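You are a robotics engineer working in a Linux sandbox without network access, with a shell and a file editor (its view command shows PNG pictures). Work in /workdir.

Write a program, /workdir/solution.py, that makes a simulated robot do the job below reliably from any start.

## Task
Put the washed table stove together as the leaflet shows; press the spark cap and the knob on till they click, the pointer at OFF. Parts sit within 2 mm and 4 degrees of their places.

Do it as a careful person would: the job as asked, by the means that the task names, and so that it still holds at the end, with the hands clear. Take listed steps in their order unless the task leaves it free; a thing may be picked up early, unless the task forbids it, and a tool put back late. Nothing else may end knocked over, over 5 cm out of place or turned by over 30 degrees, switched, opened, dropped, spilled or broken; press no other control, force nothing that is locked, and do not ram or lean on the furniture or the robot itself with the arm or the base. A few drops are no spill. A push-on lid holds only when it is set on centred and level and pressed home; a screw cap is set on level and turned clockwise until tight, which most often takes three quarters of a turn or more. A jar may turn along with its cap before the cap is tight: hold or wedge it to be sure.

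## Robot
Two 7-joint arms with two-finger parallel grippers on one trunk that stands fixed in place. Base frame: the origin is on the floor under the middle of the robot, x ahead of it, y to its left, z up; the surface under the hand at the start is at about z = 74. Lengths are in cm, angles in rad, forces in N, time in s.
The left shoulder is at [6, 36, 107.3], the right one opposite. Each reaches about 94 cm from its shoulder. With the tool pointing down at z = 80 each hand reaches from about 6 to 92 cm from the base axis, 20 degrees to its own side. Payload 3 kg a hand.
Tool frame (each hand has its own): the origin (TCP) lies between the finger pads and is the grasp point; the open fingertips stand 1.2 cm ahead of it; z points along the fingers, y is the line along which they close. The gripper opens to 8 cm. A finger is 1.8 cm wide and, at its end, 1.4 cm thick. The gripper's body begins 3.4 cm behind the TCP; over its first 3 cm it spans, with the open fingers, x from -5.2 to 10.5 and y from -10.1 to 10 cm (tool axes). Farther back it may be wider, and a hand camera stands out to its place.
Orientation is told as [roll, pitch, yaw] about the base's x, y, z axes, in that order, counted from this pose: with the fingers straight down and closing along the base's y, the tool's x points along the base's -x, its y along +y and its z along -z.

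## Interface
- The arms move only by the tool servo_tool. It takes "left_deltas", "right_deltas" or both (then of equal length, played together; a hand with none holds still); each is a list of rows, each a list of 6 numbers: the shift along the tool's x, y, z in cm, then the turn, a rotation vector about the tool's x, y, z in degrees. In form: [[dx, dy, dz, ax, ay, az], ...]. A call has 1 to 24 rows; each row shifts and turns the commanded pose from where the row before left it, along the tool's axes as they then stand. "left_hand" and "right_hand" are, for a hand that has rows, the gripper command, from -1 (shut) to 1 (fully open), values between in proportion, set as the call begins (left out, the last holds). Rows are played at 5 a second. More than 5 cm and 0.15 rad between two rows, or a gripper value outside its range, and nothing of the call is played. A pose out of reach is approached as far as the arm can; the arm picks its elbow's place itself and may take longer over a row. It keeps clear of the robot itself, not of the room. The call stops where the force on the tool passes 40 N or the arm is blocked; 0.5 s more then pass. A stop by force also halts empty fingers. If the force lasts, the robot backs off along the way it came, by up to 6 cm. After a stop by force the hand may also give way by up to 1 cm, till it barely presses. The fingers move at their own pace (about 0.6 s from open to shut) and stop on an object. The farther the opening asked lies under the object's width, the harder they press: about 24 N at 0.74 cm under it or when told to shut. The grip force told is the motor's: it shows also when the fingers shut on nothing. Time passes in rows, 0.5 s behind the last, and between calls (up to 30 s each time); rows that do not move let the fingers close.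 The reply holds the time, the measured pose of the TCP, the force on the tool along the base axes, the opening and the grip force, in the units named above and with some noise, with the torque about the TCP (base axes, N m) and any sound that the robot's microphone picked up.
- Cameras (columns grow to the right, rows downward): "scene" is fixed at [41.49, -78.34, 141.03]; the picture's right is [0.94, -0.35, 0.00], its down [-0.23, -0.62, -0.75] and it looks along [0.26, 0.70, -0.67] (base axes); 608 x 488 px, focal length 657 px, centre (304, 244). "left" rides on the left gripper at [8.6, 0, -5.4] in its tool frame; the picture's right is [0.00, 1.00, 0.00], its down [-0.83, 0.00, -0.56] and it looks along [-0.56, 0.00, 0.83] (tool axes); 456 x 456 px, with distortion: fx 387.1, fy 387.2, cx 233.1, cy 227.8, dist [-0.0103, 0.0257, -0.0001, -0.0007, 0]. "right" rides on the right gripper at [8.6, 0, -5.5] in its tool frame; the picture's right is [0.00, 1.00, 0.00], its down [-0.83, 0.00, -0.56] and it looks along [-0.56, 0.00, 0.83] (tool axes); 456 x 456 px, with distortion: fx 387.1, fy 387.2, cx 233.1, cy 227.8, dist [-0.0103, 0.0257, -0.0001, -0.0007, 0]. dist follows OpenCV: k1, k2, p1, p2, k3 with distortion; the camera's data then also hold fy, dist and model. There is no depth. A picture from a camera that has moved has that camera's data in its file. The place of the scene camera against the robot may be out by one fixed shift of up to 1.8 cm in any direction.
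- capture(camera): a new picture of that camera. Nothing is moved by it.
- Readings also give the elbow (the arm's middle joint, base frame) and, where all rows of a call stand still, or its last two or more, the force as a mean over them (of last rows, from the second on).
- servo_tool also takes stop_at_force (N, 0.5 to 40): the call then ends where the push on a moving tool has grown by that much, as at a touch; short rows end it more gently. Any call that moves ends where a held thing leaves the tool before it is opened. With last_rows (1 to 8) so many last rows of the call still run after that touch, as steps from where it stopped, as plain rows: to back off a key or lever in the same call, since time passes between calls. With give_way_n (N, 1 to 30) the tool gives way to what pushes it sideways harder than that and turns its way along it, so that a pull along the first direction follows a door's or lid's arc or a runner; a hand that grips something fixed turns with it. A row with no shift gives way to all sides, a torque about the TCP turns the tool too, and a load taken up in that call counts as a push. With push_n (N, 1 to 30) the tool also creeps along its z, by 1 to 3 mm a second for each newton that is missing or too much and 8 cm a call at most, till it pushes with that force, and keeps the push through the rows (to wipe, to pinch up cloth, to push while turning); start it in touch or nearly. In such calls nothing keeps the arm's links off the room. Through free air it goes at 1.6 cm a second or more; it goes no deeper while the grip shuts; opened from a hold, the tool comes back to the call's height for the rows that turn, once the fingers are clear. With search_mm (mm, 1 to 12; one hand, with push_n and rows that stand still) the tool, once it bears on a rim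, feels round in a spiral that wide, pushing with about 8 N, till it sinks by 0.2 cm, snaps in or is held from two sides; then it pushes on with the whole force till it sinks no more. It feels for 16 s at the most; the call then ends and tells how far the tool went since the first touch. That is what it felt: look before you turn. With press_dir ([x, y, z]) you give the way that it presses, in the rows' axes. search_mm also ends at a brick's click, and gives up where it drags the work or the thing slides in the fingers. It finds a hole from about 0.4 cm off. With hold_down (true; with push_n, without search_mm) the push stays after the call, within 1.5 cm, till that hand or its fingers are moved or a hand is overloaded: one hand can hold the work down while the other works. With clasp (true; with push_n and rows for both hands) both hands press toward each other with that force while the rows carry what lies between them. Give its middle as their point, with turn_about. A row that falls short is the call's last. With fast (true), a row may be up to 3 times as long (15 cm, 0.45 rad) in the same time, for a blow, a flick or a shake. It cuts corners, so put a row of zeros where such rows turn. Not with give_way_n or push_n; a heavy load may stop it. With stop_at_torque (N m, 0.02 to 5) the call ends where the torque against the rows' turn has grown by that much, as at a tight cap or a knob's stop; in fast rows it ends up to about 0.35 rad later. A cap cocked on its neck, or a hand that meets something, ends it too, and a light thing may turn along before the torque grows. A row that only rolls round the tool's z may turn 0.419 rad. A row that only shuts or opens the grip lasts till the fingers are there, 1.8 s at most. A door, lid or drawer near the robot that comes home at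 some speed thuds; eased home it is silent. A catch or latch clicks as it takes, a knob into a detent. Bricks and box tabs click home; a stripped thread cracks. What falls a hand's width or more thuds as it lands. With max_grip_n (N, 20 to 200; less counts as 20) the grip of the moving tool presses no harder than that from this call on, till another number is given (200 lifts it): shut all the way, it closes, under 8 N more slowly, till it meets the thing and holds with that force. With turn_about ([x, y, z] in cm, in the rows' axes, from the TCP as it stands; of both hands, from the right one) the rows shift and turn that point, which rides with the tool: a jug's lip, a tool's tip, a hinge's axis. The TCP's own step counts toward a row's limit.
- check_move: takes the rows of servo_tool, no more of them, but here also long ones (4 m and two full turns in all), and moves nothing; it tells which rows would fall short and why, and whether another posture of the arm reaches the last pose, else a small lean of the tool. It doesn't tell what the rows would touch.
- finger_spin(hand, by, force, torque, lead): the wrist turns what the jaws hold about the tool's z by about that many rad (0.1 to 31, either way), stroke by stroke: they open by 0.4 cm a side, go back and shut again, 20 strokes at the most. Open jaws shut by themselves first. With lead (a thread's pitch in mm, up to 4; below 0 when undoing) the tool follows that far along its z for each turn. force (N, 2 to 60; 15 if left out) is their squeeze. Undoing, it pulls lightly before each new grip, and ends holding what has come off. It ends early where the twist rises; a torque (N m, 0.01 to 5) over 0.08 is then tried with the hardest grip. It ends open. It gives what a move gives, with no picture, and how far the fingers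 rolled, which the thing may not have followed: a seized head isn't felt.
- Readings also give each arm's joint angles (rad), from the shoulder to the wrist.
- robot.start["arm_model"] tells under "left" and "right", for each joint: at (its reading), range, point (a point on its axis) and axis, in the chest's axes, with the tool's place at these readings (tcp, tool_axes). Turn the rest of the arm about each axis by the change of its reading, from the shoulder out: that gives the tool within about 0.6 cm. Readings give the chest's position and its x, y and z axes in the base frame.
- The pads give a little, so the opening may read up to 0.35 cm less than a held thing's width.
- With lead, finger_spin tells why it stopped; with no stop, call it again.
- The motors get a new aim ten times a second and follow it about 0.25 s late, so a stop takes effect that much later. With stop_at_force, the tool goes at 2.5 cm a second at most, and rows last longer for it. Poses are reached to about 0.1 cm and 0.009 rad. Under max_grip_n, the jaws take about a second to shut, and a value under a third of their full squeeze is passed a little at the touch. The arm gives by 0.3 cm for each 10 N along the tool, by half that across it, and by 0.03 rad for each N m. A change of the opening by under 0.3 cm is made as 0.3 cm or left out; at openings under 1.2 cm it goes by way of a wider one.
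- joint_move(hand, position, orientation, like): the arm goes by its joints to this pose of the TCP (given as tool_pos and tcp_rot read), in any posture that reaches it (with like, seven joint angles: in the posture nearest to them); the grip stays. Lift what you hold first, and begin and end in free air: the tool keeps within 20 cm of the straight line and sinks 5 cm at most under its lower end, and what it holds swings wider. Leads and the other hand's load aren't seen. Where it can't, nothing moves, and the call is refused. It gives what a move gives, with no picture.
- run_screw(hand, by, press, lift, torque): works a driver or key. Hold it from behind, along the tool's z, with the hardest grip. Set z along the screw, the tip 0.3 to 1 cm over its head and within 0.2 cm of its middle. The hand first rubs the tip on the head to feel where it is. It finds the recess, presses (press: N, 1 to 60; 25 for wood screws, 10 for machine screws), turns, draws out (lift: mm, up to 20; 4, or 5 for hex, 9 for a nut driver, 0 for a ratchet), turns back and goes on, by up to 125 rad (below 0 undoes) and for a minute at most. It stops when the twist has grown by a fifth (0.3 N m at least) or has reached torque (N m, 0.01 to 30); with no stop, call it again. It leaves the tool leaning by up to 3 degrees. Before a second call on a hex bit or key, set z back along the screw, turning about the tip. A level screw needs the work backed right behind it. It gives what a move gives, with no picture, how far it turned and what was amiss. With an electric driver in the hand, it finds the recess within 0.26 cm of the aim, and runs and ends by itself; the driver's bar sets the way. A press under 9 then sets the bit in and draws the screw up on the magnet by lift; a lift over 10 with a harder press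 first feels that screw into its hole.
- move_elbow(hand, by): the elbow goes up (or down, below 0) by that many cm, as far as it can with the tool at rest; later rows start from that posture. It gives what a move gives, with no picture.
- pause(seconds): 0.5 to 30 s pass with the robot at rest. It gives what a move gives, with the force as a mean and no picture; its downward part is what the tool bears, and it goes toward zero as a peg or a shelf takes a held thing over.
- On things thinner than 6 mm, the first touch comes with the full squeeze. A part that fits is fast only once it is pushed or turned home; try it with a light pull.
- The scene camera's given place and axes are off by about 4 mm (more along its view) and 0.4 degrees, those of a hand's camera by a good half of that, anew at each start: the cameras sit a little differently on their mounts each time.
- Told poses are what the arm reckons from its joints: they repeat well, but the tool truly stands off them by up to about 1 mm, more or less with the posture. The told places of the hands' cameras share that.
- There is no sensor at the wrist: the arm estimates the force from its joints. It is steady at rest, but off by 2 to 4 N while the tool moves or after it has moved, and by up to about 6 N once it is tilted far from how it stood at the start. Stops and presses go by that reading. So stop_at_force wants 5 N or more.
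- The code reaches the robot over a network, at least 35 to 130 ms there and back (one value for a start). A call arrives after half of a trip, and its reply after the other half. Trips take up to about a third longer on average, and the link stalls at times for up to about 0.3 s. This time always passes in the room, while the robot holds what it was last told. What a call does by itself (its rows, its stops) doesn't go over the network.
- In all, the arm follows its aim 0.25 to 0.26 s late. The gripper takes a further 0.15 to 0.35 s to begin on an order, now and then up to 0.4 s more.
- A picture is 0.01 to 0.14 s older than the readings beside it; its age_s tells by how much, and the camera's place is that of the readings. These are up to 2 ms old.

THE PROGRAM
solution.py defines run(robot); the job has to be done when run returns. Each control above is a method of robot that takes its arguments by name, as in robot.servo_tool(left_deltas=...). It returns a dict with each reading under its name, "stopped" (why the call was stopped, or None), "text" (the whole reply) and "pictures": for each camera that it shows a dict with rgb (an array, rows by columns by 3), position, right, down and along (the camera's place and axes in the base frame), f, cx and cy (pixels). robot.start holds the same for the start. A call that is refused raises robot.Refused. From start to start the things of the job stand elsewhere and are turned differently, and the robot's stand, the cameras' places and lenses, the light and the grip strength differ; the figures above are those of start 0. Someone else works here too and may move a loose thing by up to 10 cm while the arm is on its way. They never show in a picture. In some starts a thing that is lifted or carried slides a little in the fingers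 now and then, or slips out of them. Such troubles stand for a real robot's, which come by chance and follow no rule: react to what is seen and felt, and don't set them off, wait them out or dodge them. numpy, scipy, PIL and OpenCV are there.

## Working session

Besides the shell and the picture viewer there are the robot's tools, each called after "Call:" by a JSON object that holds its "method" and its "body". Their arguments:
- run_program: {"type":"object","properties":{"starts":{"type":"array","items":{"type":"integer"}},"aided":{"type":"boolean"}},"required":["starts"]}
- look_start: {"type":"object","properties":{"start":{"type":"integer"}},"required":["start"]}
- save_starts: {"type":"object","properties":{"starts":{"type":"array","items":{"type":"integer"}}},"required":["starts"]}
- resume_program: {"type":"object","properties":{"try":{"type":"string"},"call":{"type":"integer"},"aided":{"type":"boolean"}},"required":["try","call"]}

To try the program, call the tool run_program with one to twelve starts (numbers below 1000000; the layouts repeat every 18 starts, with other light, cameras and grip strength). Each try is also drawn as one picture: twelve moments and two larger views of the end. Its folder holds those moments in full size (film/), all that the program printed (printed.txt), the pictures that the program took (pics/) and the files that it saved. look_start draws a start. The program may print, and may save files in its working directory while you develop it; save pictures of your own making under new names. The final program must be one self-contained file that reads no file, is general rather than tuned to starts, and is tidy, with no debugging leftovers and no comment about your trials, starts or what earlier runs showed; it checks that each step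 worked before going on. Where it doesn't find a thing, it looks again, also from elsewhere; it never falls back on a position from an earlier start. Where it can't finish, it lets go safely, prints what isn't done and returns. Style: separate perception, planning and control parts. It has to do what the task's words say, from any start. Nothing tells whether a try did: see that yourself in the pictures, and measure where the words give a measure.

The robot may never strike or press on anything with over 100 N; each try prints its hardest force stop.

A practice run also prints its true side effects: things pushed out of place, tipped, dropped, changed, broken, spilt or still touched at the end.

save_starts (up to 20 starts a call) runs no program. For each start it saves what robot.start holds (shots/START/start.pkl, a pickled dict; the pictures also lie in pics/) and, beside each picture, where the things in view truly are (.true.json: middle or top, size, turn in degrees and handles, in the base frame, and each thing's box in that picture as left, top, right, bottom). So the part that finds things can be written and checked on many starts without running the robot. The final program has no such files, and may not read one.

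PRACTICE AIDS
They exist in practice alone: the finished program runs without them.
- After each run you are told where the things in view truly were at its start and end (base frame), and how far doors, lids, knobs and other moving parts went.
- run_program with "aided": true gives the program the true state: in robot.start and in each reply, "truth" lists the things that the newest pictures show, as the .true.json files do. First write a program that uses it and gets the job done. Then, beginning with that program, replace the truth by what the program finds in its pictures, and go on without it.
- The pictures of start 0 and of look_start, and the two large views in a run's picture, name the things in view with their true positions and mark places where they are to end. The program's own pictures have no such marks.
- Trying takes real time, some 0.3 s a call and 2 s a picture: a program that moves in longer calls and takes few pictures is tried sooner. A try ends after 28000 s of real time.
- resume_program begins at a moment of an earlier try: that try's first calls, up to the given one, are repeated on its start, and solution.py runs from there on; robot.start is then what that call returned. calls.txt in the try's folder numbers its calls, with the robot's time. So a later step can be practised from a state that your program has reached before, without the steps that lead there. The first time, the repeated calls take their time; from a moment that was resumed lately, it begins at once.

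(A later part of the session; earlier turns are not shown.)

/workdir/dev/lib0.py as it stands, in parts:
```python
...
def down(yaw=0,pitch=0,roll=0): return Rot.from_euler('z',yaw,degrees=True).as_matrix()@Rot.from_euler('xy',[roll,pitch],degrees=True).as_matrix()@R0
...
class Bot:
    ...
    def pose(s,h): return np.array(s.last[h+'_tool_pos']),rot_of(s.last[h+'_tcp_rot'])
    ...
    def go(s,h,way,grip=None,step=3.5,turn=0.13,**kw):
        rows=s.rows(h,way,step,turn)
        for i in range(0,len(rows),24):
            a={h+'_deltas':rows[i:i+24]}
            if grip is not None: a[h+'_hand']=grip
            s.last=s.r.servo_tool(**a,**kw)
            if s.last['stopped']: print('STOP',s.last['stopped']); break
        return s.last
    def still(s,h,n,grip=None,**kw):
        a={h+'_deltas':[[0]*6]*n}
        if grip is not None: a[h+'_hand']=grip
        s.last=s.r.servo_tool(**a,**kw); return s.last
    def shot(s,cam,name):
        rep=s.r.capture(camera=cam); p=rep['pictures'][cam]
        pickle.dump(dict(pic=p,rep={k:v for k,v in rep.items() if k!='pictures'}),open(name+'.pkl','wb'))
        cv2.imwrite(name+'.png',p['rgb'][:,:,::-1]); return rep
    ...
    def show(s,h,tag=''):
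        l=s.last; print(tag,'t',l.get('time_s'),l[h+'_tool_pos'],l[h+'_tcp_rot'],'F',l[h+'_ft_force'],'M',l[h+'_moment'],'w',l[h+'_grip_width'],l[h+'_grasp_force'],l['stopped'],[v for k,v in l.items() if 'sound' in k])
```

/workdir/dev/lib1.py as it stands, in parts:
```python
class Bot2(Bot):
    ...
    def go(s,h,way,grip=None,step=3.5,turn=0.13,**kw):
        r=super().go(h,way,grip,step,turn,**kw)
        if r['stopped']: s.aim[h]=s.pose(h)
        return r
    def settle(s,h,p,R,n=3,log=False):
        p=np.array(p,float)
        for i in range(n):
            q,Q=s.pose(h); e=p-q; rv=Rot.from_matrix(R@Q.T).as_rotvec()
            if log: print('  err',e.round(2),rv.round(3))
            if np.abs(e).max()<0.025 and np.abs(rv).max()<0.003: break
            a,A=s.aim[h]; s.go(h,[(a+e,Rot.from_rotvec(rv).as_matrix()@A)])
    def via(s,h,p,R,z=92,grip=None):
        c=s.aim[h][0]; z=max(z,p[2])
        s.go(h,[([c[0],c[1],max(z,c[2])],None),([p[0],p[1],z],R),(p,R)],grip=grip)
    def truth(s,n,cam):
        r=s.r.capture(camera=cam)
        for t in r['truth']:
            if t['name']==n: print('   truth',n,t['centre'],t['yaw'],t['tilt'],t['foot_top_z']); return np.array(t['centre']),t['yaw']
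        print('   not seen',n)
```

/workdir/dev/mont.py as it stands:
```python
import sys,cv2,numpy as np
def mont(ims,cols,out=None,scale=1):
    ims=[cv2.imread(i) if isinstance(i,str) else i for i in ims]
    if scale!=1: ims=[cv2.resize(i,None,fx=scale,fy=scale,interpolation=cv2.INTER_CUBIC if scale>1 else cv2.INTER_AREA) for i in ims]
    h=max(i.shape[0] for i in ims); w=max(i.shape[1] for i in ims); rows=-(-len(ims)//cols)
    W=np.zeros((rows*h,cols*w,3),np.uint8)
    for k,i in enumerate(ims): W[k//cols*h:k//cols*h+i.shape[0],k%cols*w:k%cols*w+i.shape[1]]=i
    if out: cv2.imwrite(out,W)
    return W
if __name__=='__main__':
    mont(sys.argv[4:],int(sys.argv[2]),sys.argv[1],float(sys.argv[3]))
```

View /workdir/dev/m1.png

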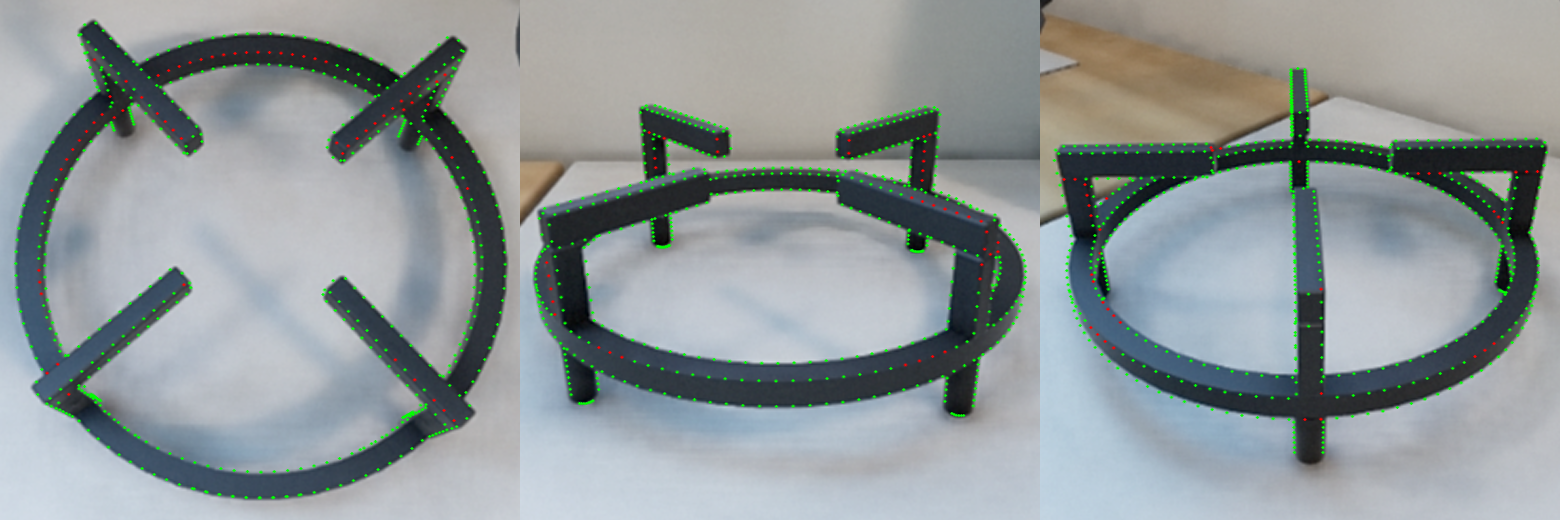

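```bash
cd /workdir; cat > dev/e5.py <<'E'
def run(robot):
    b=Bot2(robot); h='left'; N='pan support'
    def test(tag,off,yaw,z,pre,shut):
        c,a=b.truth(N,h); a=np.radians((a+45)%90); print(tag,np.degrees(a))
        Q=Rot.from_euler('z',a).as_matrix(); p=c*[1,1,0]+Q@[*off,z]; R=down(np.degrees(a)+yaw)
        b.via(h,p+[0,0,8],R,grip=pre); b.go(h,[(p,R)],step=0.5,stop_at_force=8); b.show(h,'at')
        b.still(h,6,shut); b.show(h,'grip'); b.shot(h,tag+'1')
        b.go(h,[(p+[0,0,5],R)],step=1); b.show(h,'lift'); b.shot(h,tag+'2'); b.truth(N,h)
        b.go(h,[(p+[-12,0,5],R),(p+[0,0,5],R)]); b.show(h,'shake'); b.last=robot.pause(seconds=10); b.truth(N,h)
        b.go(h,[(p+[0,0,0.1],R)],step=1,stop_at_force=10); b.still(h,5,pre); b.go(h,[(p+[0,0,10],R)]); b.truth(N,h)
    test('in',(0,0),0,80.0,-0.5,0.2)
    test('arm',(-3.8,0),0,80.0,-0.3,-1)
    test('ring',(-5.5,5.5),45,76.5,-0.3,-1)
    b.via(h,[42,24,80],down(0),grip=-1)
    for yaw,ks in((0,[-3.8,-1.5,0.3,1,2,3,5,7,10,14]),(90,[-4.2,-3.4,-2.6,-2,-1.4,-0.7,0.3,1,3,6])):
        for k in ks:
            x0=36 if yaw and k>0 else 41
            p=np.array([x0,24,74-3.4-k]); a=b.aim[h][0]
            b.go(h,[([x0,24,a[2]],None),([x0,24,a[2]],down(yaw)),(p,down(yaw))]); b.go(h,[(p+[11,0,0],down(yaw))],step=0.5,stop_at_force=7); print(yaw,k,b.last[h+'_tool_pos'],b.last[h+'_ft_force'])
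        b.go(h,[([36,24,b.aim[h][0][2]],None),([36,24,80],None)])
E
cat dev/lib0.py dev/lib1.py dev/e5.py | sed "s/print('STOP',s.last\['stopped'\])/print('STOP',s.last['stopped'][:90])/" > solution.py
```

```text
(no output)
```

Call:
{"method": "run_program", "body": {"starts": [0], "aided": true}}

```text
start 0: the program ran to its end; ended at 196 s after 88 calls; force stops 0; side effects: none; picture: runs/006_start0/film.png
truly, at the start (base frame, cm): blue spill dish middle [73.1, -25.1, 74.7], turned -96.0 degrees; burner body middle [57.6, -26.2, 75.4], turned -134.0 degrees; small brass crown middle [66.2, 13.8, 75.0], turned -85.0 degrees; small flame disc middle [60.0, 11.3, 74.6], turned 5.0 degrees; large brass crown middle [60.5, -39.5, 74.7], turned 108.0 degrees; black flame ring middle [58.9, 28.3, 74.5], turned -32.0 degrees; pan support middle [80.3, 24.2, 77.0], turned 87.0 degrees; chrome bezel middle [77.0, -38.7, 74.3], turned -82.0 degrees; stove knob middle [83.7, -39.4, 75.1], turned 99.0 degrees; red spark cap middle [52.5, 1.2, 74.8], turned 92.0 degrees; table stove middle [68.5, -4.0, 77.5], turned -90.0 degrees; stove leaflet middle [91.4, -12.0, 88.7], turned -90.0 degrees
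truly, at the end (base frame, cm): blue spill dish middle [73.1, -25.1, 74.7], turned -96.0 degrees; burner body middle [57.6, -26.2, 75.4], turned -134.0 degrees; small brass crown middle [66.2, 13.8, 75.0], turned -85.0 degrees; small flame disc middle [60.0, 11.3, 74.6], turned 5.0 degrees; large brass crown middle [60.5, -39.5, 74.7], turned 108.0 degrees; black flame ring middle [59.5, 28.8, 74.5], turned -27.0 degrees; pan support middle [80.4, 23.8, 77.0], turned 85.0 degrees; chrome bezel middle [77.0, -38.7, 74.3], turned -82.0 degrees; stove knob middle [83.7, -39.4, 75.1], turned 99.0 degrees; red spark cap middle [52.5, 1.2, 74.8], turned 92.0 degrees; steel noodle bowl middle [46.8, 45.3, 75.4], turned -90.0 degrees; press handle middle [59.8, 44.3, 74.8], turned -180.0 degrees; steel barrel middle [44.8, 54.8, 76.6], turned -90.0 degrees; red yoke middle [60.9, 56.8, 74.9], turned -90.0 degrees; table stove middle [68.5, -4.0, 77.5], turned -90.0 degrees; stove leaflet middle [91.4, -12.0, 88.7], turned -90.0 degrees
he force on the tool changed by as much as was asked; the 
0 0.3 [48.19, 24.01, 70.24] [-1.0, 0.8, 1.0]
STOP stopped in row 16 (left hand): the force on the tool changed by as much as was asked; the 
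0 1 [48.06, 24.04, 69.62] [-0.8, 0.1, 1.7]
STOP stopped in row 9 (left hand): the force on the tool changed by as much as was asked; the c
0 2 [44.8, 23.95, 68.65] [-1.4, -0.5, 1.9]
STOP stopped in row 10 (left hand): the force on the tool changed by as much as was asked; the 
0 3 [44.82, 24.03, 67.55] [0.8, -0.7, 1.6]
STOP stopped in row 10 (left hand): the force on the tool changed by as much as was asked; the 
0 5 [44.81, 23.93, 65.59] [-1.7, -0.9, 0.6]
STOP stopped in row 9 (left hand): the force on the tool changed by as much as was asked; the c
0 7 [44.77, 23.94, 63.63] [-0.5, -0.8, 0.8]
STOP stopped in row 11 (left hand): the force on the tool changed by as much as was asked; the 
0 10 [45.6, 24.1, 60.52] [-13.9, 1.2, 13.2]
STOP stopped in row 12 (left hand): the force on the tool changed by as much as was asked; the 
0 14 [45.68, 23.97, 56.69] [0.4, -0.1, 1.5]
STOP stopped in row 17 (left hand): the force on the tool changed by as much as was asked; the 
90 -4.2 [48.67, 23.99, 74.81] [-1.3, -1.5, 1.8]
STOP stopped in row 17 (left hand): the force on the tool changed by as much as was asked; the 
90 -3.4 [48.66, 23.98, 73.9] [-1.9, -0.7, 1.1]
STOP stopped in row 17 (left hand): the force on the tool changed by as much as was asked; the 
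90 -2.6 [48.41, 23.99, 73.22] [-1.8, 0.8, 2.6]
STOP stopped in row 16 (left hand): the force on the tool changed by as much as was asked; the 
90 -2 [48.05, 24.07, 72.59] [-1.8, -0.8, 2.4]
STOP stopped in row 16 (left hand): the force on the tool changed by as much as was asked; the 
90 -1.4 [47.73, 23.99, 72.05] [-1.5, 0.3, 2.7]
STOP stopped in row 15 (left hand): the force on the tool changed by as much as was asked; the 
90 -0.7 [47.58, 23.98, 71.26] [-1.4, -0.6, 1.7]
STOP stopped in row 11 (left hand): the force on the tool changed by as much as was asked; the 
90 0.3 [40.49, 23.96, 70.4] [-0.2, -0.3, 0.5]
STOP stopped in row 10 (left hand): the force on the tool changed by as much as was asked; the 
90 1 [39.95, 24.04, 69.56] [-0.1, -0.7, 1.9]
STOP stopped in row 10 (left hand): the force on the tool changed by as much as was asked; the 
90 3 [39.8, 24.06, 67.54] [-1.0, 0.0, 2.4]
STOP stopped in row 9 (left hand): the force on the tool changed by as much as was asked; the c
90 6 [39.63, 23.9, 64.7] [-0.7, 1.2, 3.2]
```

```bash
cd /workdir/runs; d=$(ls -d * | tail -1); grep -v "^STOP.*touch" $d/printed.txt | cut -c1-130 | head -60
```

```text
   truth pan support [80.3, 24.2, 77.0] 87.0 0 [74.0, 80.1]
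in 42.0
at t 7.8 [80.25, 24.16, 80.03] [0.002, 0.003, 0.733] F [0.1, -0.7, 2.4] M [0.0, -0.12, 0.05] w 1.95 0.1 None []
grip t 14.3 [80.25, 24.16, 80.02] [0.002, 0.003, 0.733] F [0.1, 0.2, 0.8] M [-0.06, -0.09, 0.11] w 3.38 0.1 None []
lift t 15.9 [80.24, 24.18, 84.79] [0.003, 0.004, 0.731] F [0.0, -0.7, -3.3] M [0.01, -0.07, -0.07] w 3.38 0.2 None []
   truth pan support [80.3, 24.1, 81.8] 87.0 0 [78.8, 84.9]
shake t 18.2 [80.21, 24.21, 84.89] [0.005, 0.007, 0.733] F [-1.5, -0.8, -2.3] M [0.0, -0.15, -0.17] w 3.38 0.0 None []
   truth pan support [80.3, 24.2, 81.9] 87.0 0 [78.8, 85.0]
   truth pan support [80.4, 24.1, 77.0] 87.0 0 [74.0, 80.1]
   truth pan support [80.4, 24.1, 77.0] 87.0 0 [74.0, 80.1]
arm 42.0
at t 39.8 [77.56, 21.48, 80.0] [0.0, 0.002, 0.733] F [-0.7, -0.6, 2.7] M [-0.04, -0.18, -0.04] w 2.78 0.0 None []
grip t 41.9 [77.55, 21.48, 80.0] [0.0, 0.002, 0.735] F [-0.7, -0.7, 2.7] M [0.0, -0.17, 0.05] w 0.7 24.0 None []
lift t 43.7 [77.52, 21.51, 85.02] [-0.003, 0.0, 0.733] F [-0.9, -1.2, -2.8] M [0.02, -0.17, -0.1] w 0.7 24.0 None []
   truth pan support [80.5, 24.0, 82.1] 87.0 0 [79.0, 85.2]
shake t 45.9 [77.47, 21.51, 85.0] [-0.003, 0.0, 0.733] F [-0.4, 0.5, -1.5] M [-0.25, -0.06, -0.16] w 0.7 24.5 None []
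   truth pan support [80.4, 24.0, 82.0] 87.0 0 [79.0, 85.1]
   truth pan support [80.5, 24.0, 77.0] 87.0 0 [74.0, 80.1]
   truth pan support [80.5, 24.0, 77.0] 87.0 0 [74.0, 80.1]
ring 42.0
at t 68.5 [72.68, 24.37, 76.45] [-0.003, 0.002, 1.519] F [-0.4, 1.5, 2.8] M [-0.17, -0.15, -0.03] w 2.78 0.1 None []
grip t 70.6 [72.67, 24.39, 76.47] [-0.001, 0.002, 1.522] F [-0.7, 1.3, 3.2] M [-0.07, -0.15, 0.04] w 0.83 23.5 None []
lift t 72.2 [72.66, 24.39, 81.56] [0.0, 0.002, 1.52] F [1.3, 0.4, -0.9] M [-0.05, 0.11, -0.13] w 1.04 24.1 None []
   truth pan support [80.1, 23.8, 79.0] 86.0 22 [73.1, 85.0]
shake t 74.5 [72.69, 24.35, 81.52] [0.002, 0.002, 1.52] F [-2.1, 0.2, 0.1] M [-0.1, -0.28, 0.06] w 1.04 23.4 None []
   truth pan support [80.1, 23.8, 79.0] 85.0 21 [73.1, 84.8]
   truth pan support [80.4, 23.8, 77.0] 85.0 0 [74.0, 80.1]
STOP stopped in row 18 (left hand): the force on the tool changed by as much as was asked; the 
0 -3.8 [49.11, 23.97, 74.36] [-1.0, 1.3, 0.9]
STOP stopped in row 18 (left hand): the force on the tool changed by as much as was asked; the 
0 -1.5 [48.98, 23.99, 72.18] [-0.9, 0.0, 1.2]
STOP stopped in row 16 (left hand): the force on the tool changed by as much as was asked; the 
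0 0.3 [48.19, 24.01, 70.24] [-1.0, 0.8, 1.0]
STOP stopped in row 16 (left hand): the force on the tool changed by as much as was asked; the 
0 1 [48.06, 24.04, 69.62] [-0.8, 0.1, 1.7]
STOP stopped in row 9 (left hand): the force on the tool changed by as much as was asked; the c
0 2 [44.8, 23.95, 68.65] [-1.4, -0.5, 1.9]
STOP stopped in row 10 (left hand): the force on the tool changed by as much as was asked; the 
0 3 [44.82, 24.03, 67.55] [0.8, -0.7, 1.6]
STOP stopped in row 10 (left hand): the force on the tool changed by as much as was asked; the 
0 5 [44.81, 23.93, 65.59] [-1.7, -0.9, 0.6]
STOP stopped in row 9 (left hand): the force on the tool changed by as much as was asked; the c
0 7 [44.77, 23.94, 63.63] [-0.5, -0.8, 0.8]
STOP stopped in row 11 (left hand): the force on the tool changed by as much as was asked; the 
0 10 [45.6, 24.1, 60.52] [-13.9, 1.2, 13.2]
STOP stopped in row 12 (left hand): the force on the tool changed by as much as was asked; the 
0 14 [45.68, 23.97, 56.69] [0.4, -0.1, 1.5]
STOP stopped in row 17 (left hand): the force on the tool changed by as much as was asked; the 
90 -4.2 [48.67, 23.99, 74.81] [-1.3, -1.5, 1.8]
STOP stopped in row 17 (left hand): the force on the tool changed by as much as was asked; the 
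90 -3.4 [48.66, 23.98, 73.9] [-1.9, -0.7, 1.1]
STOP stopped in row 17 (left hand): the force on the tool changed by as much as was asked; the 
90 -2.6 [48.41, 23.99, 73.22] [-1.8, 0.8, 2.6]
STOP stopped in row 16 (left hand): the force on the tool changed by as much as was asked; the 
90 -2 [48.05, 24.07, 72.59] [-1.8, -0.8, 2.4]
STOP stopped in row 16 (left hand): the force on the tool changed by as much as was asked; the 
90 -1.4 [47.73, 23.99, 72.05] [-1.5, 0.3, 2.7]
STOP stopped in row 15 (left hand): the force on the tool changed by as much as was asked; the 
90 -0.7 [47.58, 23.98, 71.26] [-1.4, -0.6, 1.7]
STOP stopped in row 11 (left hand): the force on the tool changed by as much as was asked; the 
```

```bash
cd /workdir; cat > dev/e6.py <<'E'
def run(robot):
    b=Bot2(robot); C=np.array([71,-4,79.])
    W=lambda w:w/4-1
    b.go('left',[([40,42,100],down())])
    def say(tag):
        l=b.last; print(tag,l[h+'_tool_pos'],l[h+'_tcp_rot'],'Fz',l[h+'_ft_force'][2],'w',l[h+'_grip_width'],l[h+'_grasp_force'],(l['stopped'] or '')[:60],[x for x in l['text'].split('\n') if 'sound' in x or 'hear' in x])
    def do(h_,N,tag,tip,pre,shut,to,yaw=0,yaw2=0,off=(0,0),pitch=0,press=False):
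        nonlocal h; h=h_
        c,a=b.truth(N,h) or b.truth(N,'scene'); Q=lambda y:Rot.from_euler('z',y,degrees=True).as_matrix()
        p=c*[1,1,0]+Q(yaw)@[*off,74+tip+1.2]; R=down(yaw,pitch)
        b.via(h,p+[0,0,5],R,grip=W(pre),z=89); b.shot(h,tag+'0'); b.settle(h,p+[0,0,5],R,1); b.go(h,[(b.aim[h][0]-[0,0,5],None)],step=0.5,stop_at_force=8); say(tag+' at')
        b.still(h,6,W(shut)); say(' grip'); b.shot(h,tag+'1')
        q=C+to+Q(yaw2)@[*off,tip+1.2]; R=down(yaw2,pitch)
        b.via(h,q+[0,0,3],R,z=89); b.settle(h,q+[0,0,3],R,2); say(' over'); b.shot(h,tag+'2'); c,_=b.truth(N,h)
        e=(C+to-c)*[1,1,0]; e*=np.abs(e)>0.06
        b.go(h,[(b.aim[h][0]+e,None)]); b.go(h,[(b.aim[h][0]-[0,0,3.0 if tag in('lc','rg') else 3.3],None)],step=0.3,stop_at_force=7); say(' down'); b.shot(h,tag+'3')
        b.still(h,5,W(pre)); say(' open'); b.go(h,[(q+[0,0,5],None)]); b.shot(h,tag+'4'); b.truth(N,h)
        if press:
            b.go(h,[(C+to+[0,0,press+2.6],down(yaw2))],grip=-1); b.go(h,[(C+to+[0,0,press+0.8],None)],step=0.3,stop_at_force=6); say(' touch')
            b.still(h,8,push_n=28); say(' push'); print(b.last['text'][-200:]); b.aim[h]=b.pose(h); b.go(h,[(q+[0,0,5],None)],grip=1); b.shot(h,tag+'5'); b.truth(N,h)
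        b.via(h,[45,40*(1 if h=='left' else -1),100],down(),z=92)
    h=None
    do('right','blue spill dish','dish',0.4,3,0,[0,0,0],off=(0,-6.45))
    do('right','burner body','body',2.1,4.5,0,[0,0,0.1])
    do('left','small brass crown','sc',1.05,5.5,0,[0,0,2.0])
    do('left','small flame disc','disc',0.3,5.8,0,[0,0,3.4],yaw=-90,yaw2=-60)
    do('right','large brass crown','lc',1.0,1.3,4.4,[0,0,3.8])
    do('left','black flame ring','rg',0.7,0.6,3.6,[0,0,4.1])
    do('left','pan support','pan',4.8,2,4.8,[0,0,0],yaw=-48.4,yaw2=-45)
    do('right','chrome bezel','bz',0.12,7,0,[-11.8,-5.2,0])
    do('left','red spark cap','cap',0.8,4.5,0,[-12,5.8,0.3],press=1.9)
    do('right','stove knob','kb',1.0,6,0,[-11.8,-5.2,0.7],yaw=-50,yaw2=121,press=2.9)
E
cat dev/lib0.py dev/lib1.py dev/e6.py | sed "s/print('STOP',s.last\['stopped'\]); //" > solution.py
```

```text
(no output)
```

Call:
{"method": "run_program", "body": {"starts": [0], "aided": true}}

```text
start 0: the program ran to its end; ended at 284 s after 214 calls; force stops 1, the hardest at 40 N; side effects: none; picture: runs/007_start0/film.png
truly, at the start (base frame, cm): blue spill dish middle [73.1, -25.1, 74.7], turned -96.0 degrees; burner body middle [57.6, -26.2, 75.4], turned -134.0 degrees; small brass crown middle [66.2, 13.8, 75.0], turned -85.0 degrees; small flame disc middle [60.0, 11.3, 74.6], turned 5.0 degrees; large brass crown middle [60.5, -39.5, 74.7], turned 108.0 degrees; black flame ring middle [58.9, 28.3, 74.5], turned -32.0 degrees; pan support middle [80.3, 24.2, 77.0], turned 87.0 degrees; chrome bezel middle [77.0, -38.7, 74.3], turned -82.0 degrees; stove knob middle [83.7, -39.4, 75.1], turned 99.0 degrees; red spark cap middle [52.5, 1.2, 74.8], turned 92.0 degrees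; table stove middle [68.5, -4.0, 77.5], turned -90.0 degrees; stove leaflet middle [91.4, -12.0, 88.7], turned -90.0 degrees
truly, at the end (base frame, cm): blue spill dish middle [71.0, -4.0, 79.7], turned -96.0 degrees; burner body middle [71.0, -4.0, 80.5], turned -134.0 degrees; small brass crown middle [70.9, -4.0, 82.0], turned -87.0 degrees; small flame disc middle [70.8, -4.1, 83.0], turned 33.0 degrees; large brass crown middle [71.1, -4.0, 81.4], turned 126.0 degrees; black flame ring middle [71.1, -4.1, 82.1], turned -14.0 degrees; pan support middle [71.1, -4.1, 82.0], turned 90.0 degrees; chrome bezel middle [59.2, -9.2, 79.3], turned -82.0 degrees; stove knob middle [59.2, -9.2, 80.9], turned -90.0 degrees; red spark cap middle [59.0, 1.8, 80.1], turned 92.0 degrees; steel katori bowl middle [47.8, -58.5, 75.4], turned 90.0 degrees; coconut cham-cham middle [61.8, -62.2, 75.5], turned -180.0 degrees; sweets plate middle [61.8, -65.0, 74.8], turned 90.0 degrees
5.04 24.3  []
 over [59.29, -9.2, 83.3] [0.0, -0.005, 0.003] Fz -0.1 w 5.04 24.1  []
   truth chrome bezel [59.3, -9.2, 82.4] -82.0 1 [82.0, 82.8]
 down [59.18, -9.13, 80.23] [0.0, -0.005, 0.003] Fz 0.4 w 5.04 23.5 stopped in row 11 (right hand): the force on the tool change []
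 open [59.15, -9.22, 80.23] [0.0, -0.005, 0.003] Fz 0.5 w 7.05 0.1  []
   truth chrome bezel [59.2, -9.2, 79.3] -82.0 0 [79.0, 79.7]
   truth red spark cap [52.5, 1.2, 74.8] 92.0 0 [74.0, 75.6]
cap at [52.51, 1.22, 76.06] [0.001, 0.002, 0.0] Fz 2.7 w 4.5 0.1  []
 grip [52.51, 1.22, 76.06] [0.001, 0.002, 0.0] Fz 2.7 w 2.11 24.0  []
 over [58.99, 1.87, 84.34] [-0.002, 0.003, 0.0] Fz 2.6 w 2.11 23.9  []
   truth red spark cap [59.0, 1.7, 83.1] 92.0 0 [82.3, 83.9]
 down [59.07, 1.91, 82.04] [-0.002, 0.003, 0.0] Fz 3.5 w 2.11 24.6 stopped in row 9 (left hand): the force on the tool changed  []
 open [59.08, 1.91, 82.04] [-0.002, 0.003, 0.0] Fz 3.3 w 4.5 0.0  []
   truth red spark cap [59.0, 1.8, 80.2] 92.0 0 [79.4, 81.0]
 touch [58.99, 1.79, 82.28] [0.003, -0.005, -0.002] Fz 3.4 w 0.0 18.9 stopped in row 6 (left hand): the force on the tool changed  []
 push [58.97, 1.79, 82.15] [0.002, -0.007, 0.0] Fz 27.7 w 0.0 18.0  ['heard: snap']
out the tool's z of: [4.712, -2.094]
chest position: [-0.09, 0.01, 107.3]
chest axes: [[1.0, 0.0, 0.0007], [0.0, 1.0, -0.0001], [-0.0007, 0.0001, 1.0]]
heard: snap
stops so far: 1, the hardest at 40 N
   truth red spark cap [59.0, 1.8, 80.1] 92.0 0 [79.3, 80.9]
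   truth stove knob [83.7, -39.4, 75.1] 99.0 0 [74.0, 76.2]
kb at [83.69, -39.44, 76.26] [0.003, 0.0, -0.876] Fz 1.8 w 6.03 0.0  []
 grip [83.65, -39.43, 76.21] [0.002, 0.0, -0.876] Fz 1.3 w 3.9 24.1  []
 over [59.19, -9.2, 84.93] [0.002, -0.005, 2.115] Fz -0.8 w 3.9 24.6  []
   truth stove knob [59.2, -9.1, 83.8] -90.0 0 [82.7, 84.9]
 down [59.23, -9.3, 82.09] [0.002, -0.005, 2.114] Fz 2.8 w 3.9 24.0 stopped in row 11 (right hand): the force on the tool change []
 open [59.23, -9.3, 82.09] [0.002, -0.005, 2.114] Fz 2.1 w 5.98 0.0  []
   truth stove knob [59.2, -9.2, 81.0] -90.0 0 [79.9, 82.1]
 touch [59.16, -9.2, 83.37] [0.0, 0.002, 2.114] Fz 0.6 w 0.0 17.9  []
 push [59.19, -9.18, 83.1] [0.0, 0.002, 2.114] Fz 28.5 w 0.0 18.2  ['heard: snap']
urn about the tool's z of: [4.363, -2.618]
chest position: [-0.08, -0.0, 107.29]
chest axes: [[1.0, 0.0, 0.0008], [0.0, 1.0, 0.0], [-0.0008, 0.0, 1.0]]
heard: snap
stops so far: 1, the hardest at 40 N
   truth stove knob [59.2, -9.2, 80.9] -90.0 0 [79.8, 82.0]
```

```bash
cd /workdir/runs; d=$(ls -d * | tail -1); cut -c1-150 $d/printed.txt | head -62
```

```text
   truth blue spill dish [73.1, -25.1, 74.7] -96.0 0 [74.0, 75.4]
dish at [73.09, -31.57, 75.49] [-0.002, 0.002, 0.0] Fz 0.4 w 3.02 0.0  []
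 grip [73.08, -31.57, 75.48] [0.0, 0.002, 0.002] Fz 0.3 w 0.23 23.7  []
 over [71.04, -10.46, 83.61] [0.0, 0.0, -0.002] Fz -2.5 w 0.23 23.6  []
   truth blue spill dish [71.1, -4.0, 82.7] -97.0 1 [82.0, 83.5]
 down [70.91, -10.45, 80.48] [0.002, 0.0, 0.007] Fz 3.1 w 0.23 23.3  []
 open [70.9, -10.46, 80.42] [0.003, 0.002, 0.007] Fz 1.3 w 3.04 0.1 stopped in row 1 (right hand): the force on the tool passed  []
   truth blue spill dish [71.0, -4.0, 79.7] -96.0 0 [79.0, 80.4]
   truth burner body [57.6, -26.2, 75.4] -134.0 0 [74.0, 76.9]
body at [57.57, -26.27, 77.29] [0.004, 0.002, -0.001] Fz 1.3 w 4.52 0.3  []
 grip [57.56, -26.27, 77.29] [0.002, 0.002, -0.001] Fz 1.2 w 2.5 24.3  []
 over [70.98, -3.99, 85.35] [0.0, -0.007, -0.005] Fz -1.7 w 2.5 23.9  []
   truth burner body [71.0, -3.9, 83.6] -134.0 0 [82.1, 85.1]
 down [71.0, -4.07, 82.34] [-0.005, -0.005, -0.003] Fz 4.0 w 2.5 24.2  []
 open [71.0, -4.06, 82.34] [-0.007, -0.004, -0.003] Fz 0.9 w 4.5 0.0  []
   truth burner body [71.0, -4.0, 80.5] -134.0 0 [79.1, 82.0]
   truth small brass crown [66.2, 13.8, 75.0] -85.0 0 [74.0, 76.0]
sc at [66.17, 13.81, 76.16] [0.0, 0.0, 0.003] Fz 2.8 w 5.51 0.0  []
 grip [66.17, 13.81, 76.17] [0.0, 0.0, 0.003] Fz 2.2 w 3.22 24.4  []
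 over [71.02, -4.09, 86.2] [0.0, 0.0, -0.005] Fz 1.6 w 3.22 23.6  []
   truth small brass crown [71.0, -4.2, 85.1] -85.0 0 [84.0, 86.1]
 down [71.05, -3.89, 83.14] [-0.002, 0.0, -0.005] Fz 5.6 w 3.25 23.8  []
 open [71.05, -3.89, 82.95] [-0.004, 0.0, -0.005] Fz 3.5 w 5.54 0.0  []
   truth small brass crown [71.1, -4.0, 82.0] -85.0 0 [81.0, 83.0]
   truth small flame disc [60.0, 11.3, 74.6] 5.0 0 [74.0, 75.2]
disc at [60.0, 11.36, 75.54] [0.0, 0.0, -1.573] Fz 2.4 w 5.82 0.2  []
 grip [59.99, 11.36, 75.54] [0.0, 0.0, -1.573] Fz 2.4 w 3.69 23.7  []
 over [70.95, -3.98, 86.89] [-0.002, 0.0, -1.046] Fz 1.4 w 3.69 23.5  []
   truth small flame disc [70.9, -4.1, 85.9] 35.0 0 [85.3, 86.5]
 down [71.11, -3.97, 83.97] [-0.002, -0.002, -1.046] Fz 7.6 w 3.69 24.6  []
 open [71.12, -3.97, 83.97] [-0.002, 0.0, -1.046] Fz 2.1 w 5.77 0.0  []
   truth small flame disc [71.0, -4.0, 83.0] 36.0 0 [82.4, 83.6]
   truth large brass crown [60.5, -39.5, 74.7] 108.0 0 [74.0, 75.5]
lc at [60.47, -39.53, 76.18] [0.004, 0.002, -0.001] Fz -0.4 w 1.3 0.0  []
 grip [60.45, -39.53, 76.19] [0.0, -0.007, -0.001] Fz 1.8 w 2.73 0.1  []
 over [71.02, -3.99, 88.08] [0.003, 0.0, 0.002] Fz -1.7 w 2.73 0.0  []
   truth large brass crown [71.0, -4.0, 86.7] 108.0 0 [85.9, 87.5]
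 down [70.94, -3.99, 85.05] [0.003, 0.0, 0.002] Fz 0.0 w 2.73 0.1  []
 open [71.0, -4.05, 85.12] [-0.001, 0.0, 0.002] Fz -0.3 w 1.33 0.0  []
   truth large brass crown [70.6, -4.1, 81.7] 111.0 4 [80.6, 82.8]
   truth black flame ring [58.9, 28.3, 74.5] -32.0 0 [74.0, 75.1]
rg at [58.85, 28.22, 75.86] [0.0, 0.0, 0.003] Fz 3.3 w 0.7 0.1  []
 grip [58.82, 28.22, 75.98] [-0.002, 0.0, 0.003] Fz 3.0 w 1.77 0.0  []
 over [71.04, -4.02, 88.03] [0.0, 0.0, 0.002] Fz 1.1 w 1.79 0.0  []
   truth black flame ring [71.0, -4.1, 86.6] -31.0 0 [86.0, 87.2]
 down [71.02, -3.92, 85.03] [0.0, 0.0, 0.003] Fz 0.7 w 1.79 0.1  []
 open [71.01, -3.91, 85.07] [0.0, 0.0, 0.003] Fz 2.1 w 0.6 0.1  []
   truth black flame ring [70.4, -4.2, 82.4] -30.0 4 [81.4, 83.4]
   truth pan support [80.3, 24.2, 77.0] 87.0 0 [74.0, 80.1]
pan at [80.32, 24.22, 79.94] [0.007, 0.0, -0.85] Fz 1.7 w 2.0 0.1  []
 grip [80.28, 24.23, 79.94] [0.005, 0.0, -0.85] Fz 1.8 w 3.38 0.0  []
 over [71.02, -4.0, 88.01] [-0.002, -0.005, -0.787] Fz -1.2 w 3.38 0.0  []
   truth pan support [70.8, -4.0, 85.1] 90.0 1 [81.9, 88.4]
 down [71.25, -4.02, 85.0] [0.0, -0.01, -0.789] Fz 3.5 w 3.38 0.1  []
 open [71.23, -4.03, 84.86] [0.0, -0.007, -0.789] Fz 2.6 w 2.0 0.0  []
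   truth pan support [71.1, -4.1, 82.0] 90.0 0 [79.0, 85.1]
   truth chrome bezel [77.0, -38.7, 74.3] -82.0 0 [74.0, 74.7]
bz at [76.96, -38.63, 75.24] [0.002, -0.002, 0.004] Fz 0.5 w 7.02 0.0  []
 grip [76.98, -38.68, 75.24] [0.003, 0.003, 0.003] Fz -0.2 w 5.04 24.3  []
 over [59.29, -9.2, 83.3] [0.0, -0.005, 0.003] Fz -0.1 w 5.04 24.1  []
   truth chrome bezel [59.3, -9.2, 82.4] -82.0 1 [82.0, 82.8]
 down [59.18, -9.13, 80.23] [0.0, -0.005, 0.003] Fz 0.4 w 5.04 23.5 stopped in row 11 (right hand): the force on the tool change []
```

```bash
cd /workdir/runs/007_start0; python3 -c "
import sys; sys.path.insert(0,'/workdir/dev')
from mont import *
R=lambda n:(255*(cv2.rotate(cv2.imread(n+'.png'),cv2.ROTATE_180)/255.)**0.8).astype(np.uint8)
mont([R(k) for k in 'dish2 body2 sc2 disc2 lc3 lc4 rg3 rg4 pan2 pan4 bz2 cap2 kb2 kb5 dish1'.split()],5,'/workdir/dev/m1.png',0.7)
"; grep -n . calls.txt | sed -n '62,110p' | cut -c1-60 | awk '{printf "%s | ",$0}' | cut -c1-2500
```

```text
62:62 77.0 s capture | 63:63 80.9 s servo_tool | 64:64 81.0 s capture | 65:65 81.9 s servo_tool | 66:66 84.5 s servo_tool | 67:67 86.6 s servo_tool | 68:68 86.6 s capture | 69:69 89.5 s servo_tool | 70:70 90.3 s servo_tool | 71:71 91.0 s servo_tool | 72:72 91.1 s capture | 73:73 91.1 s capture | 74:74 91.9 s servo_tool | 75:75 94.6 s servo_tool | 76:76 94.7 s capture | 77:77 97.1 s servo_tool | 78:78 98.0 s servo_tool | 79:79 98.0 s capture | 80:80 98.1 s capture | 81:81 102.7 s servo_tool | 82:82 102.7 s capture | 83:83 105.7 s servo_tool | 84:84 105.7 s capture | 85:85 106.5 s servo_tool | 86:86 109.0 s servo_tool | 87:87 115.5 s servo_tool | 88:88 115.6 s capture | 89:89 119.3 s servo_tool | 90:90 120.1 s servo_tool | 91:91 120.8 s servo_tool | 92:92 120.9 s capture | 93:93 121.0 s capture | 94:94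 121.7 s servo_tool | 95:95 124.2 s servo_tool | 96:96 124.3 s capture | 97:97 126.6 s servo_tool | 98:98 127.6 s servo_tool | 99:99 127.6 s capture | 100:100 127.7 s capture | 101:101 131.6 s servo_tool | 102:102 131.7 s capture | 103:103 135.0 s servo_tool | 104:104 135.1 s capture | 105:105 135.8 s servo_tool | 106:106 138.4 s servo_tool | 107:107 144.9 s servo_tool | 108:108 145.0 s capture | 109:109 148.5 s servo_tool | 110:110 149.3 s servo_tool | 
```

View /workdir/dev/m1.png

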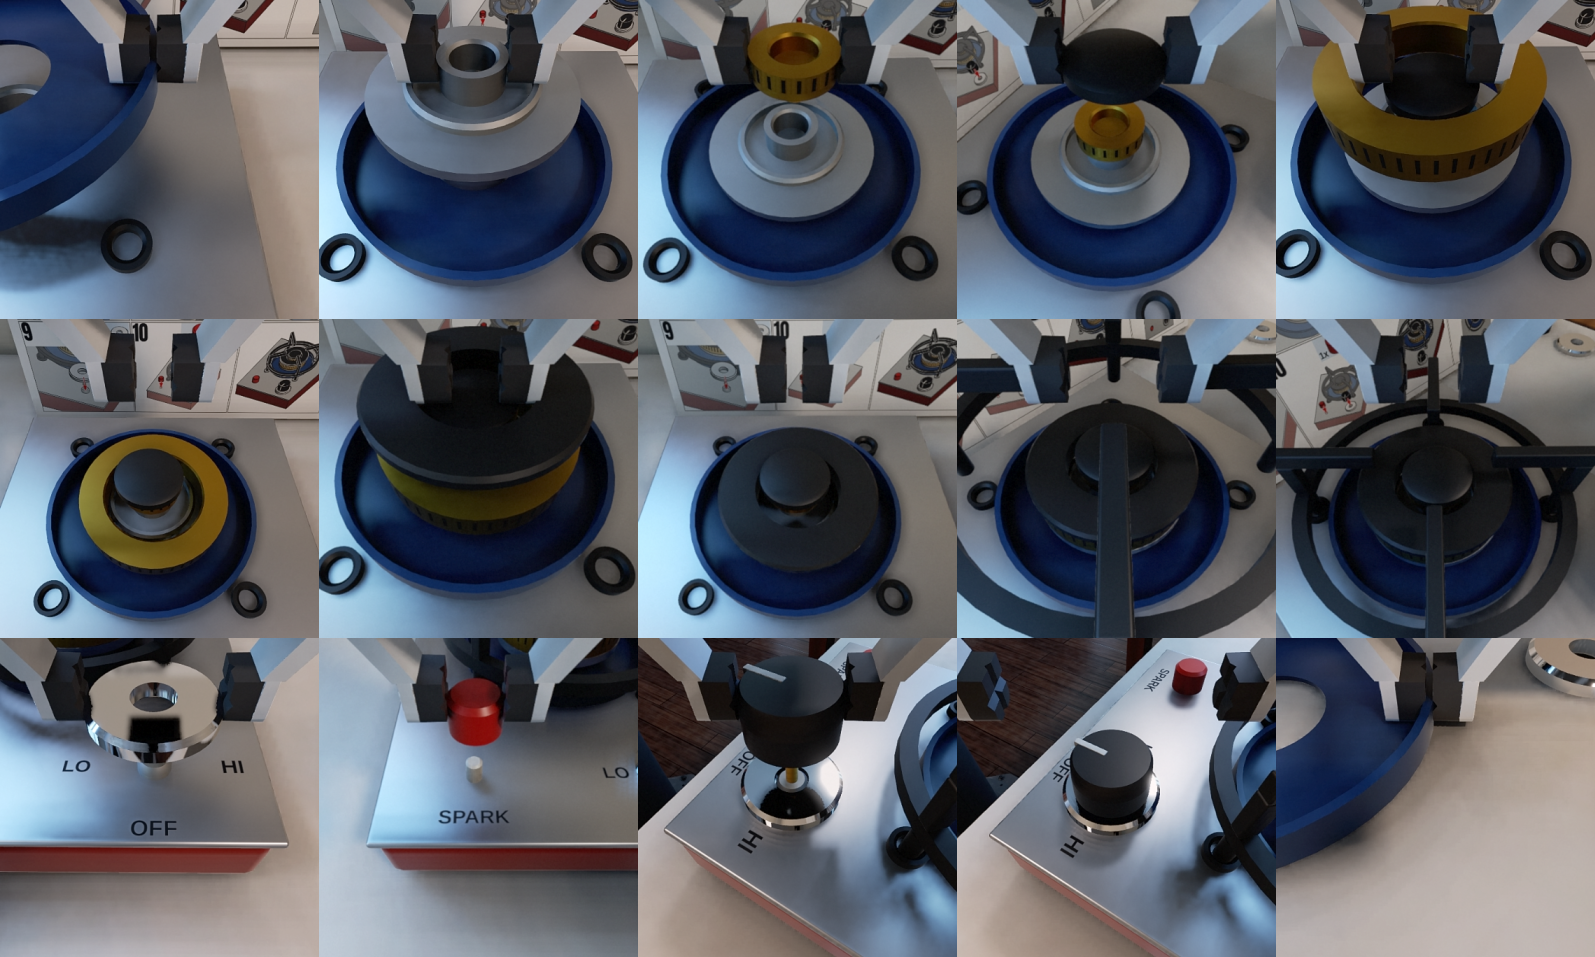

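```bash
cd /workdir; cat > dev/e7.py <<'E'
def run(robot):
    import time
    b=Bot2(robot); C=np.array([71,-4,79.]); W=lambda w:w/4-1
    rng=np.random.default_rng(int(time.time()*1000)%100000)
    def tr(N,h):
        for t in robot.capture(camera=h)['truth']:
            if t['name']==N: return np.array(t['centre'])-C,t['tilt']
    def drop(h,N,z,pre,rim,R_,zc):
        q=C+[*rng.normal(0,0.03,2),z]
        b.via(h,q+[0,0,1],down(),z=89); b.go(h,[(q,down())],step=0.3,stop_at_force=7); b.settle(h,q,down(),3); print(N,'before',(b.pose(h)[0]-C).round(2),tr(N,h))
        b.still(h,4,W(pre)); print('  after',tr(N,h),[x for x in b.last['text'].split('\n') if 'heard' in x]); b.go(h,[(q+[0,0,4],None)]); b.last=robot.pause(seconds=5); c,t=tr(N,h); print('  later',c.round(2),t)
        for k in range(3):
            if c[2]<zc+0.08 and t<1: break
            u=c[:2]/np.linalg.norm(c[:2]); yaw=(np.degrees(np.arctan2(u[1],u[0]))+90)%180-90; u=np.append(u,0)
            d=np.sqrt(R_**2-1.5**2)+0.65; a=C+u*(d+1.3)+[0,0,rim+1.2]
            b.go(h,[(a+[0,0,3],down(yaw))],grip=W(3)); b.go(h,[(a,None)],step=0.3,stop_at_force=7); b.go(h,[(a-u*1.35,None)],step=0.1,stop_at_force=7); print('  pushed',round(yaw),b.last[h+'_ft_force'],b.last['stopped'],tr(N,h))
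            b.go(h,[(a,None),(a+[0,0,5],None)]); c,t=tr(N,h); print('  now',c.round(2),t)
        b.via(h,[45,40*(1 if h=='left' else -1),100],down(),z=92)
    drop('right','large brass crown',4.7+1.2,1.9,2.4,4.2,2.4)
    h='left'; p=np.array([58.85,28.22,74+0.75+1.2]); b.via(h,p+[0,0,3],down(),grip=W(0.8),z=89); b.go(h,[(p,None)],step=0.5); b.still(h,3,W(3.6))
    drop('left','black flame ring',4.7+1.2,0.9,3.3,4.4,3.15)
E
cat dev/lib0.py dev/lib1.py dev/e7.py | sed "s/print('STOP',s.last\['stopped'\]); //" > solution.py
```

```text
(no output)
```

Call:
{"method": "resume_program", "body": {"try": "007_start0", "call": 89, "aided": true}}

```text
start 0: the program ran to its end; ended at 169 s after 27 calls; force stops 1, the hardest at 40 N; side effects: none; picture: runs/008_start0/film.png
truly, at the start (base frame, cm): blue spill dish middle [73.1, -25.1, 74.7], turned -96.0 degrees; burner body middle [57.6, -26.2, 75.4], turned -134.0 degrees; small brass crown middle [66.2, 13.8, 75.0], turned -85.0 degrees; small flame disc middle [60.0, 11.3, 74.6], turned 5.0 degrees; large brass crown middle [60.5, -39.5, 74.7], turned 108.0 degrees; black flame ring middle [58.9, 28.3, 74.5], turned -32.0 degrees; pan support middle [80.3, 24.2, 77.0], turned 87.0 degrees; chrome bezel middle [77.0, -38.7, 74.3], turned -82.0 degrees; stove knob middle [83.7, -39.4, 75.1], turned 99.0 degrees; red spark cap middle [52.5, 1.2, 74.8], turned 92.0 degrees; table stove middle [68.5, -4.0, 77.5], turned -90.0 degrees; stove leaflet middle [91.4, -12.0, 88.7], turned -90.0 degrees
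truly, at the end (base frame, cm): blue spill dish middle [71.0, -4.0, 79.7], turned -96.0 degrees; burner body middle [71.0, -4.0, 80.5], turned -134.0 degrees; small brass crown middle [71.0, -4.0, 82.0], turned -85.0 degrees; small flame disc middle [70.9, -3.9, 83.0], turned 36.0 degrees; large brass crown middle [71.1, -4.0, 81.4], turned 112.0 degrees; black flame ring middle [71.2, -4.0, 82.1], turned -30.0 degrees; pan support middle [80.3, 24.2, 77.0], turned 87.0 degrees; chrome bezel middle [77.0, -38.7, 74.3], turned -82.0 degrees; stove knob middle [83.7, -39.4, 75.1], turned 99.0 degrees; steel katori bowl middle [47.8, -58.5, 75.4], turned 90.0 degrees; coconut cham-cham middle [61.8, -62.2, 75.5], turned -180.0 degrees; sweets plate middle [61.8, -65.0, 74.8], turned 90.0 degrees
large brass crown before [ 0.08 -0.03  5.87] (array([0.1, 0. , 4.4]), 0)
  after (array([0.1, 0. , 2.4]), 0) []
  later [0.1 0.  2.4] 0
black flame ring before [-0.06  0.08  5.86] (array([ 0. , -0.1,  4.5]), 1)
  after (array([0.2, 0. , 3.1]), 0) []
  later [0.2 0.  3.1] 0
```

Call:
{"method": "resume_program", "body": {"try": "007_start0", "call": 89, "aided": true}}

```text
start 0: the program ran to its end; ended at 169 s after 27 calls; force stops 0; side effects: none; picture: runs/009_start0/film.png
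truly, at the start (base frame, cm): blue spill dish middle [73.1, -25.1, 74.7], turned -96.0 degrees; burner body middle [57.6, -26.2, 75.4], turned -134.0 degrees; small brass crown middle [66.2, 13.8, 75.0], turned -85.0 degrees; small flame disc middle [60.0, 11.3, 74.6], turned 5.0 degrees; large brass crown middle [60.5, -39.5, 74.7], turned 108.0 degrees; black flame ring middle [58.9, 28.3, 74.5], turned -32.0 degrees; pan support middle [80.3, 24.2, 77.0], turned 87.0 degrees; chrome bezel middle [77.0, -38.7, 74.3], turned -82.0 degrees; stove knob middle [83.7, -39.4, 75.1], turned 99.0 degrees; red spark cap middle [52.5, 1.2, 74.8], turned 92.0 degrees; table stove middle [68.5, -4.0, 77.5], turned -90.0 degrees; stove leaflet middle [91.4, -12.0, 88.7], turned -90.0 degrees
truly, at the end (base frame, cm): blue spill dish middle [71.0, -4.0, 79.7], turned -96.0 degrees; burner body middle [71.1, -4.0, 80.5], turned -134.0 degrees; small brass crown middle [71.1, -3.9, 82.0], turned -85.0 degrees; small flame disc middle [71.0, -3.9, 83.0], turned 34.0 degrees; large brass crown middle [71.1, -3.9, 81.4], turned 115.0 degrees; black flame ring middle [71.2, -3.9, 82.1], turned -30.0 degrees; pan support middle [80.3, 24.2, 77.0], turned 87.0 degrees; chrome bezel middle [77.0, -38.7, 74.3], turned -82.0 degrees; stove knob middle [83.7, -39.4, 75.1], turned 99.0 degrees; steel katori bowl middle [47.8, -58.5, 75.4], turned 90.0 degrees; coconut cham-cham middle [61.8, -62.2, 75.5], turned -180.0 degrees; sweets plate middle [61.8, -65.0, 74.8], turned 90.0 degrees
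large brass crown before [-0.01 -0.02  5.9 ] (array([0. , 0. , 4.5]), 0)
  after (array([0.1, 0.1, 2.4]), 0) []
  later [0.1 0.1 2.4] 0
black flame ring before [-0.05 -0.05  5.93] (array([ 0. , -0.2,  4.6]), 1)
  after (array([0.2, 0.1, 3.1]), 0) []
  later [0.2 0.1 3.1] 0
```

Call:
{"method": "resume_program", "body": {"try": "007_start0", "call": 89, "aided": true}}

```text
start 0: the program ran to its end; ended at 168 s after 27 calls; force stops 0; side effects: none; picture: runs/010_start0/film.png
truly, at the start (base frame, cm): blue spill dish middle [73.1, -25.1, 74.7], turned -96.0 degrees; burner body middle [57.6, -26.2, 75.4], turned -134.0 degrees; small brass crown middle [66.2, 13.8, 75.0], turned -85.0 degrees; small flame disc middle [60.0, 11.3, 74.6], turned 5.0 degrees; large brass crown middle [60.5, -39.5, 74.7], turned 108.0 degrees; black flame ring middle [58.9, 28.3, 74.5], turned -32.0 degrees; pan support middle [80.3, 24.2, 77.0], turned 87.0 degrees; chrome bezel middle [77.0, -38.7, 74.3], turned -82.0 degrees; stove knob middle [83.7, -39.4, 75.1], turned 99.0 degrees; red spark cap middle [52.5, 1.2, 74.8], turned 92.0 degrees; table stove middle [68.5, -4.0, 77.5], turned -90.0 degrees; stove leaflet middle [91.4, -12.0, 88.7], turned -90.0 degrees
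truly, at the end (base frame, cm): blue spill dish middle [71.0, -4.0, 79.7], turned -96.0 degrees; burner body middle [71.0, -4.0, 80.5], turned -134.0 degrees; small brass crown middle [71.0, -4.0, 82.0], turned -84.0 degrees; small flame disc middle [70.9, -3.9, 83.0], turned 36.0 degrees; large brass crown middle [71.1, -4.0, 81.4], turned 114.0 degrees; black flame ring middle [71.1, -3.9, 82.1], turned -30.0 degrees; pan support middle [80.3, 24.2, 77.0], turned 87.0 degrees; chrome bezel middle [77.0, -38.7, 74.3], turned -82.0 degrees; stove knob middle [83.7, -39.4, 75.1], turned 99.0 degrees; steel katori bowl middle [47.8, -58.5, 75.4], turned 90.0 degrees; coconut cham-cham middle [61.8, -62.2, 75.5], turned -180.0 degrees; sweets plate middle [61.8, -65.0, 74.8], turned 90.0 degrees
large brass crown before [-0.01  0.06  5.84] (array([0. , 0.1, 4.4]), 0)
  after (array([0.1, 0. , 2.4]), 0) []
  later [0.1 0.  2.4] 0
black flame ring before [0.   0.07 5.9 ] (array([ 0. , -0.1,  4.5]), 0)
  after (array([0.1, 0.1, 3.1]), 0) []
  later [0.1 0.1 3.1] 0
```

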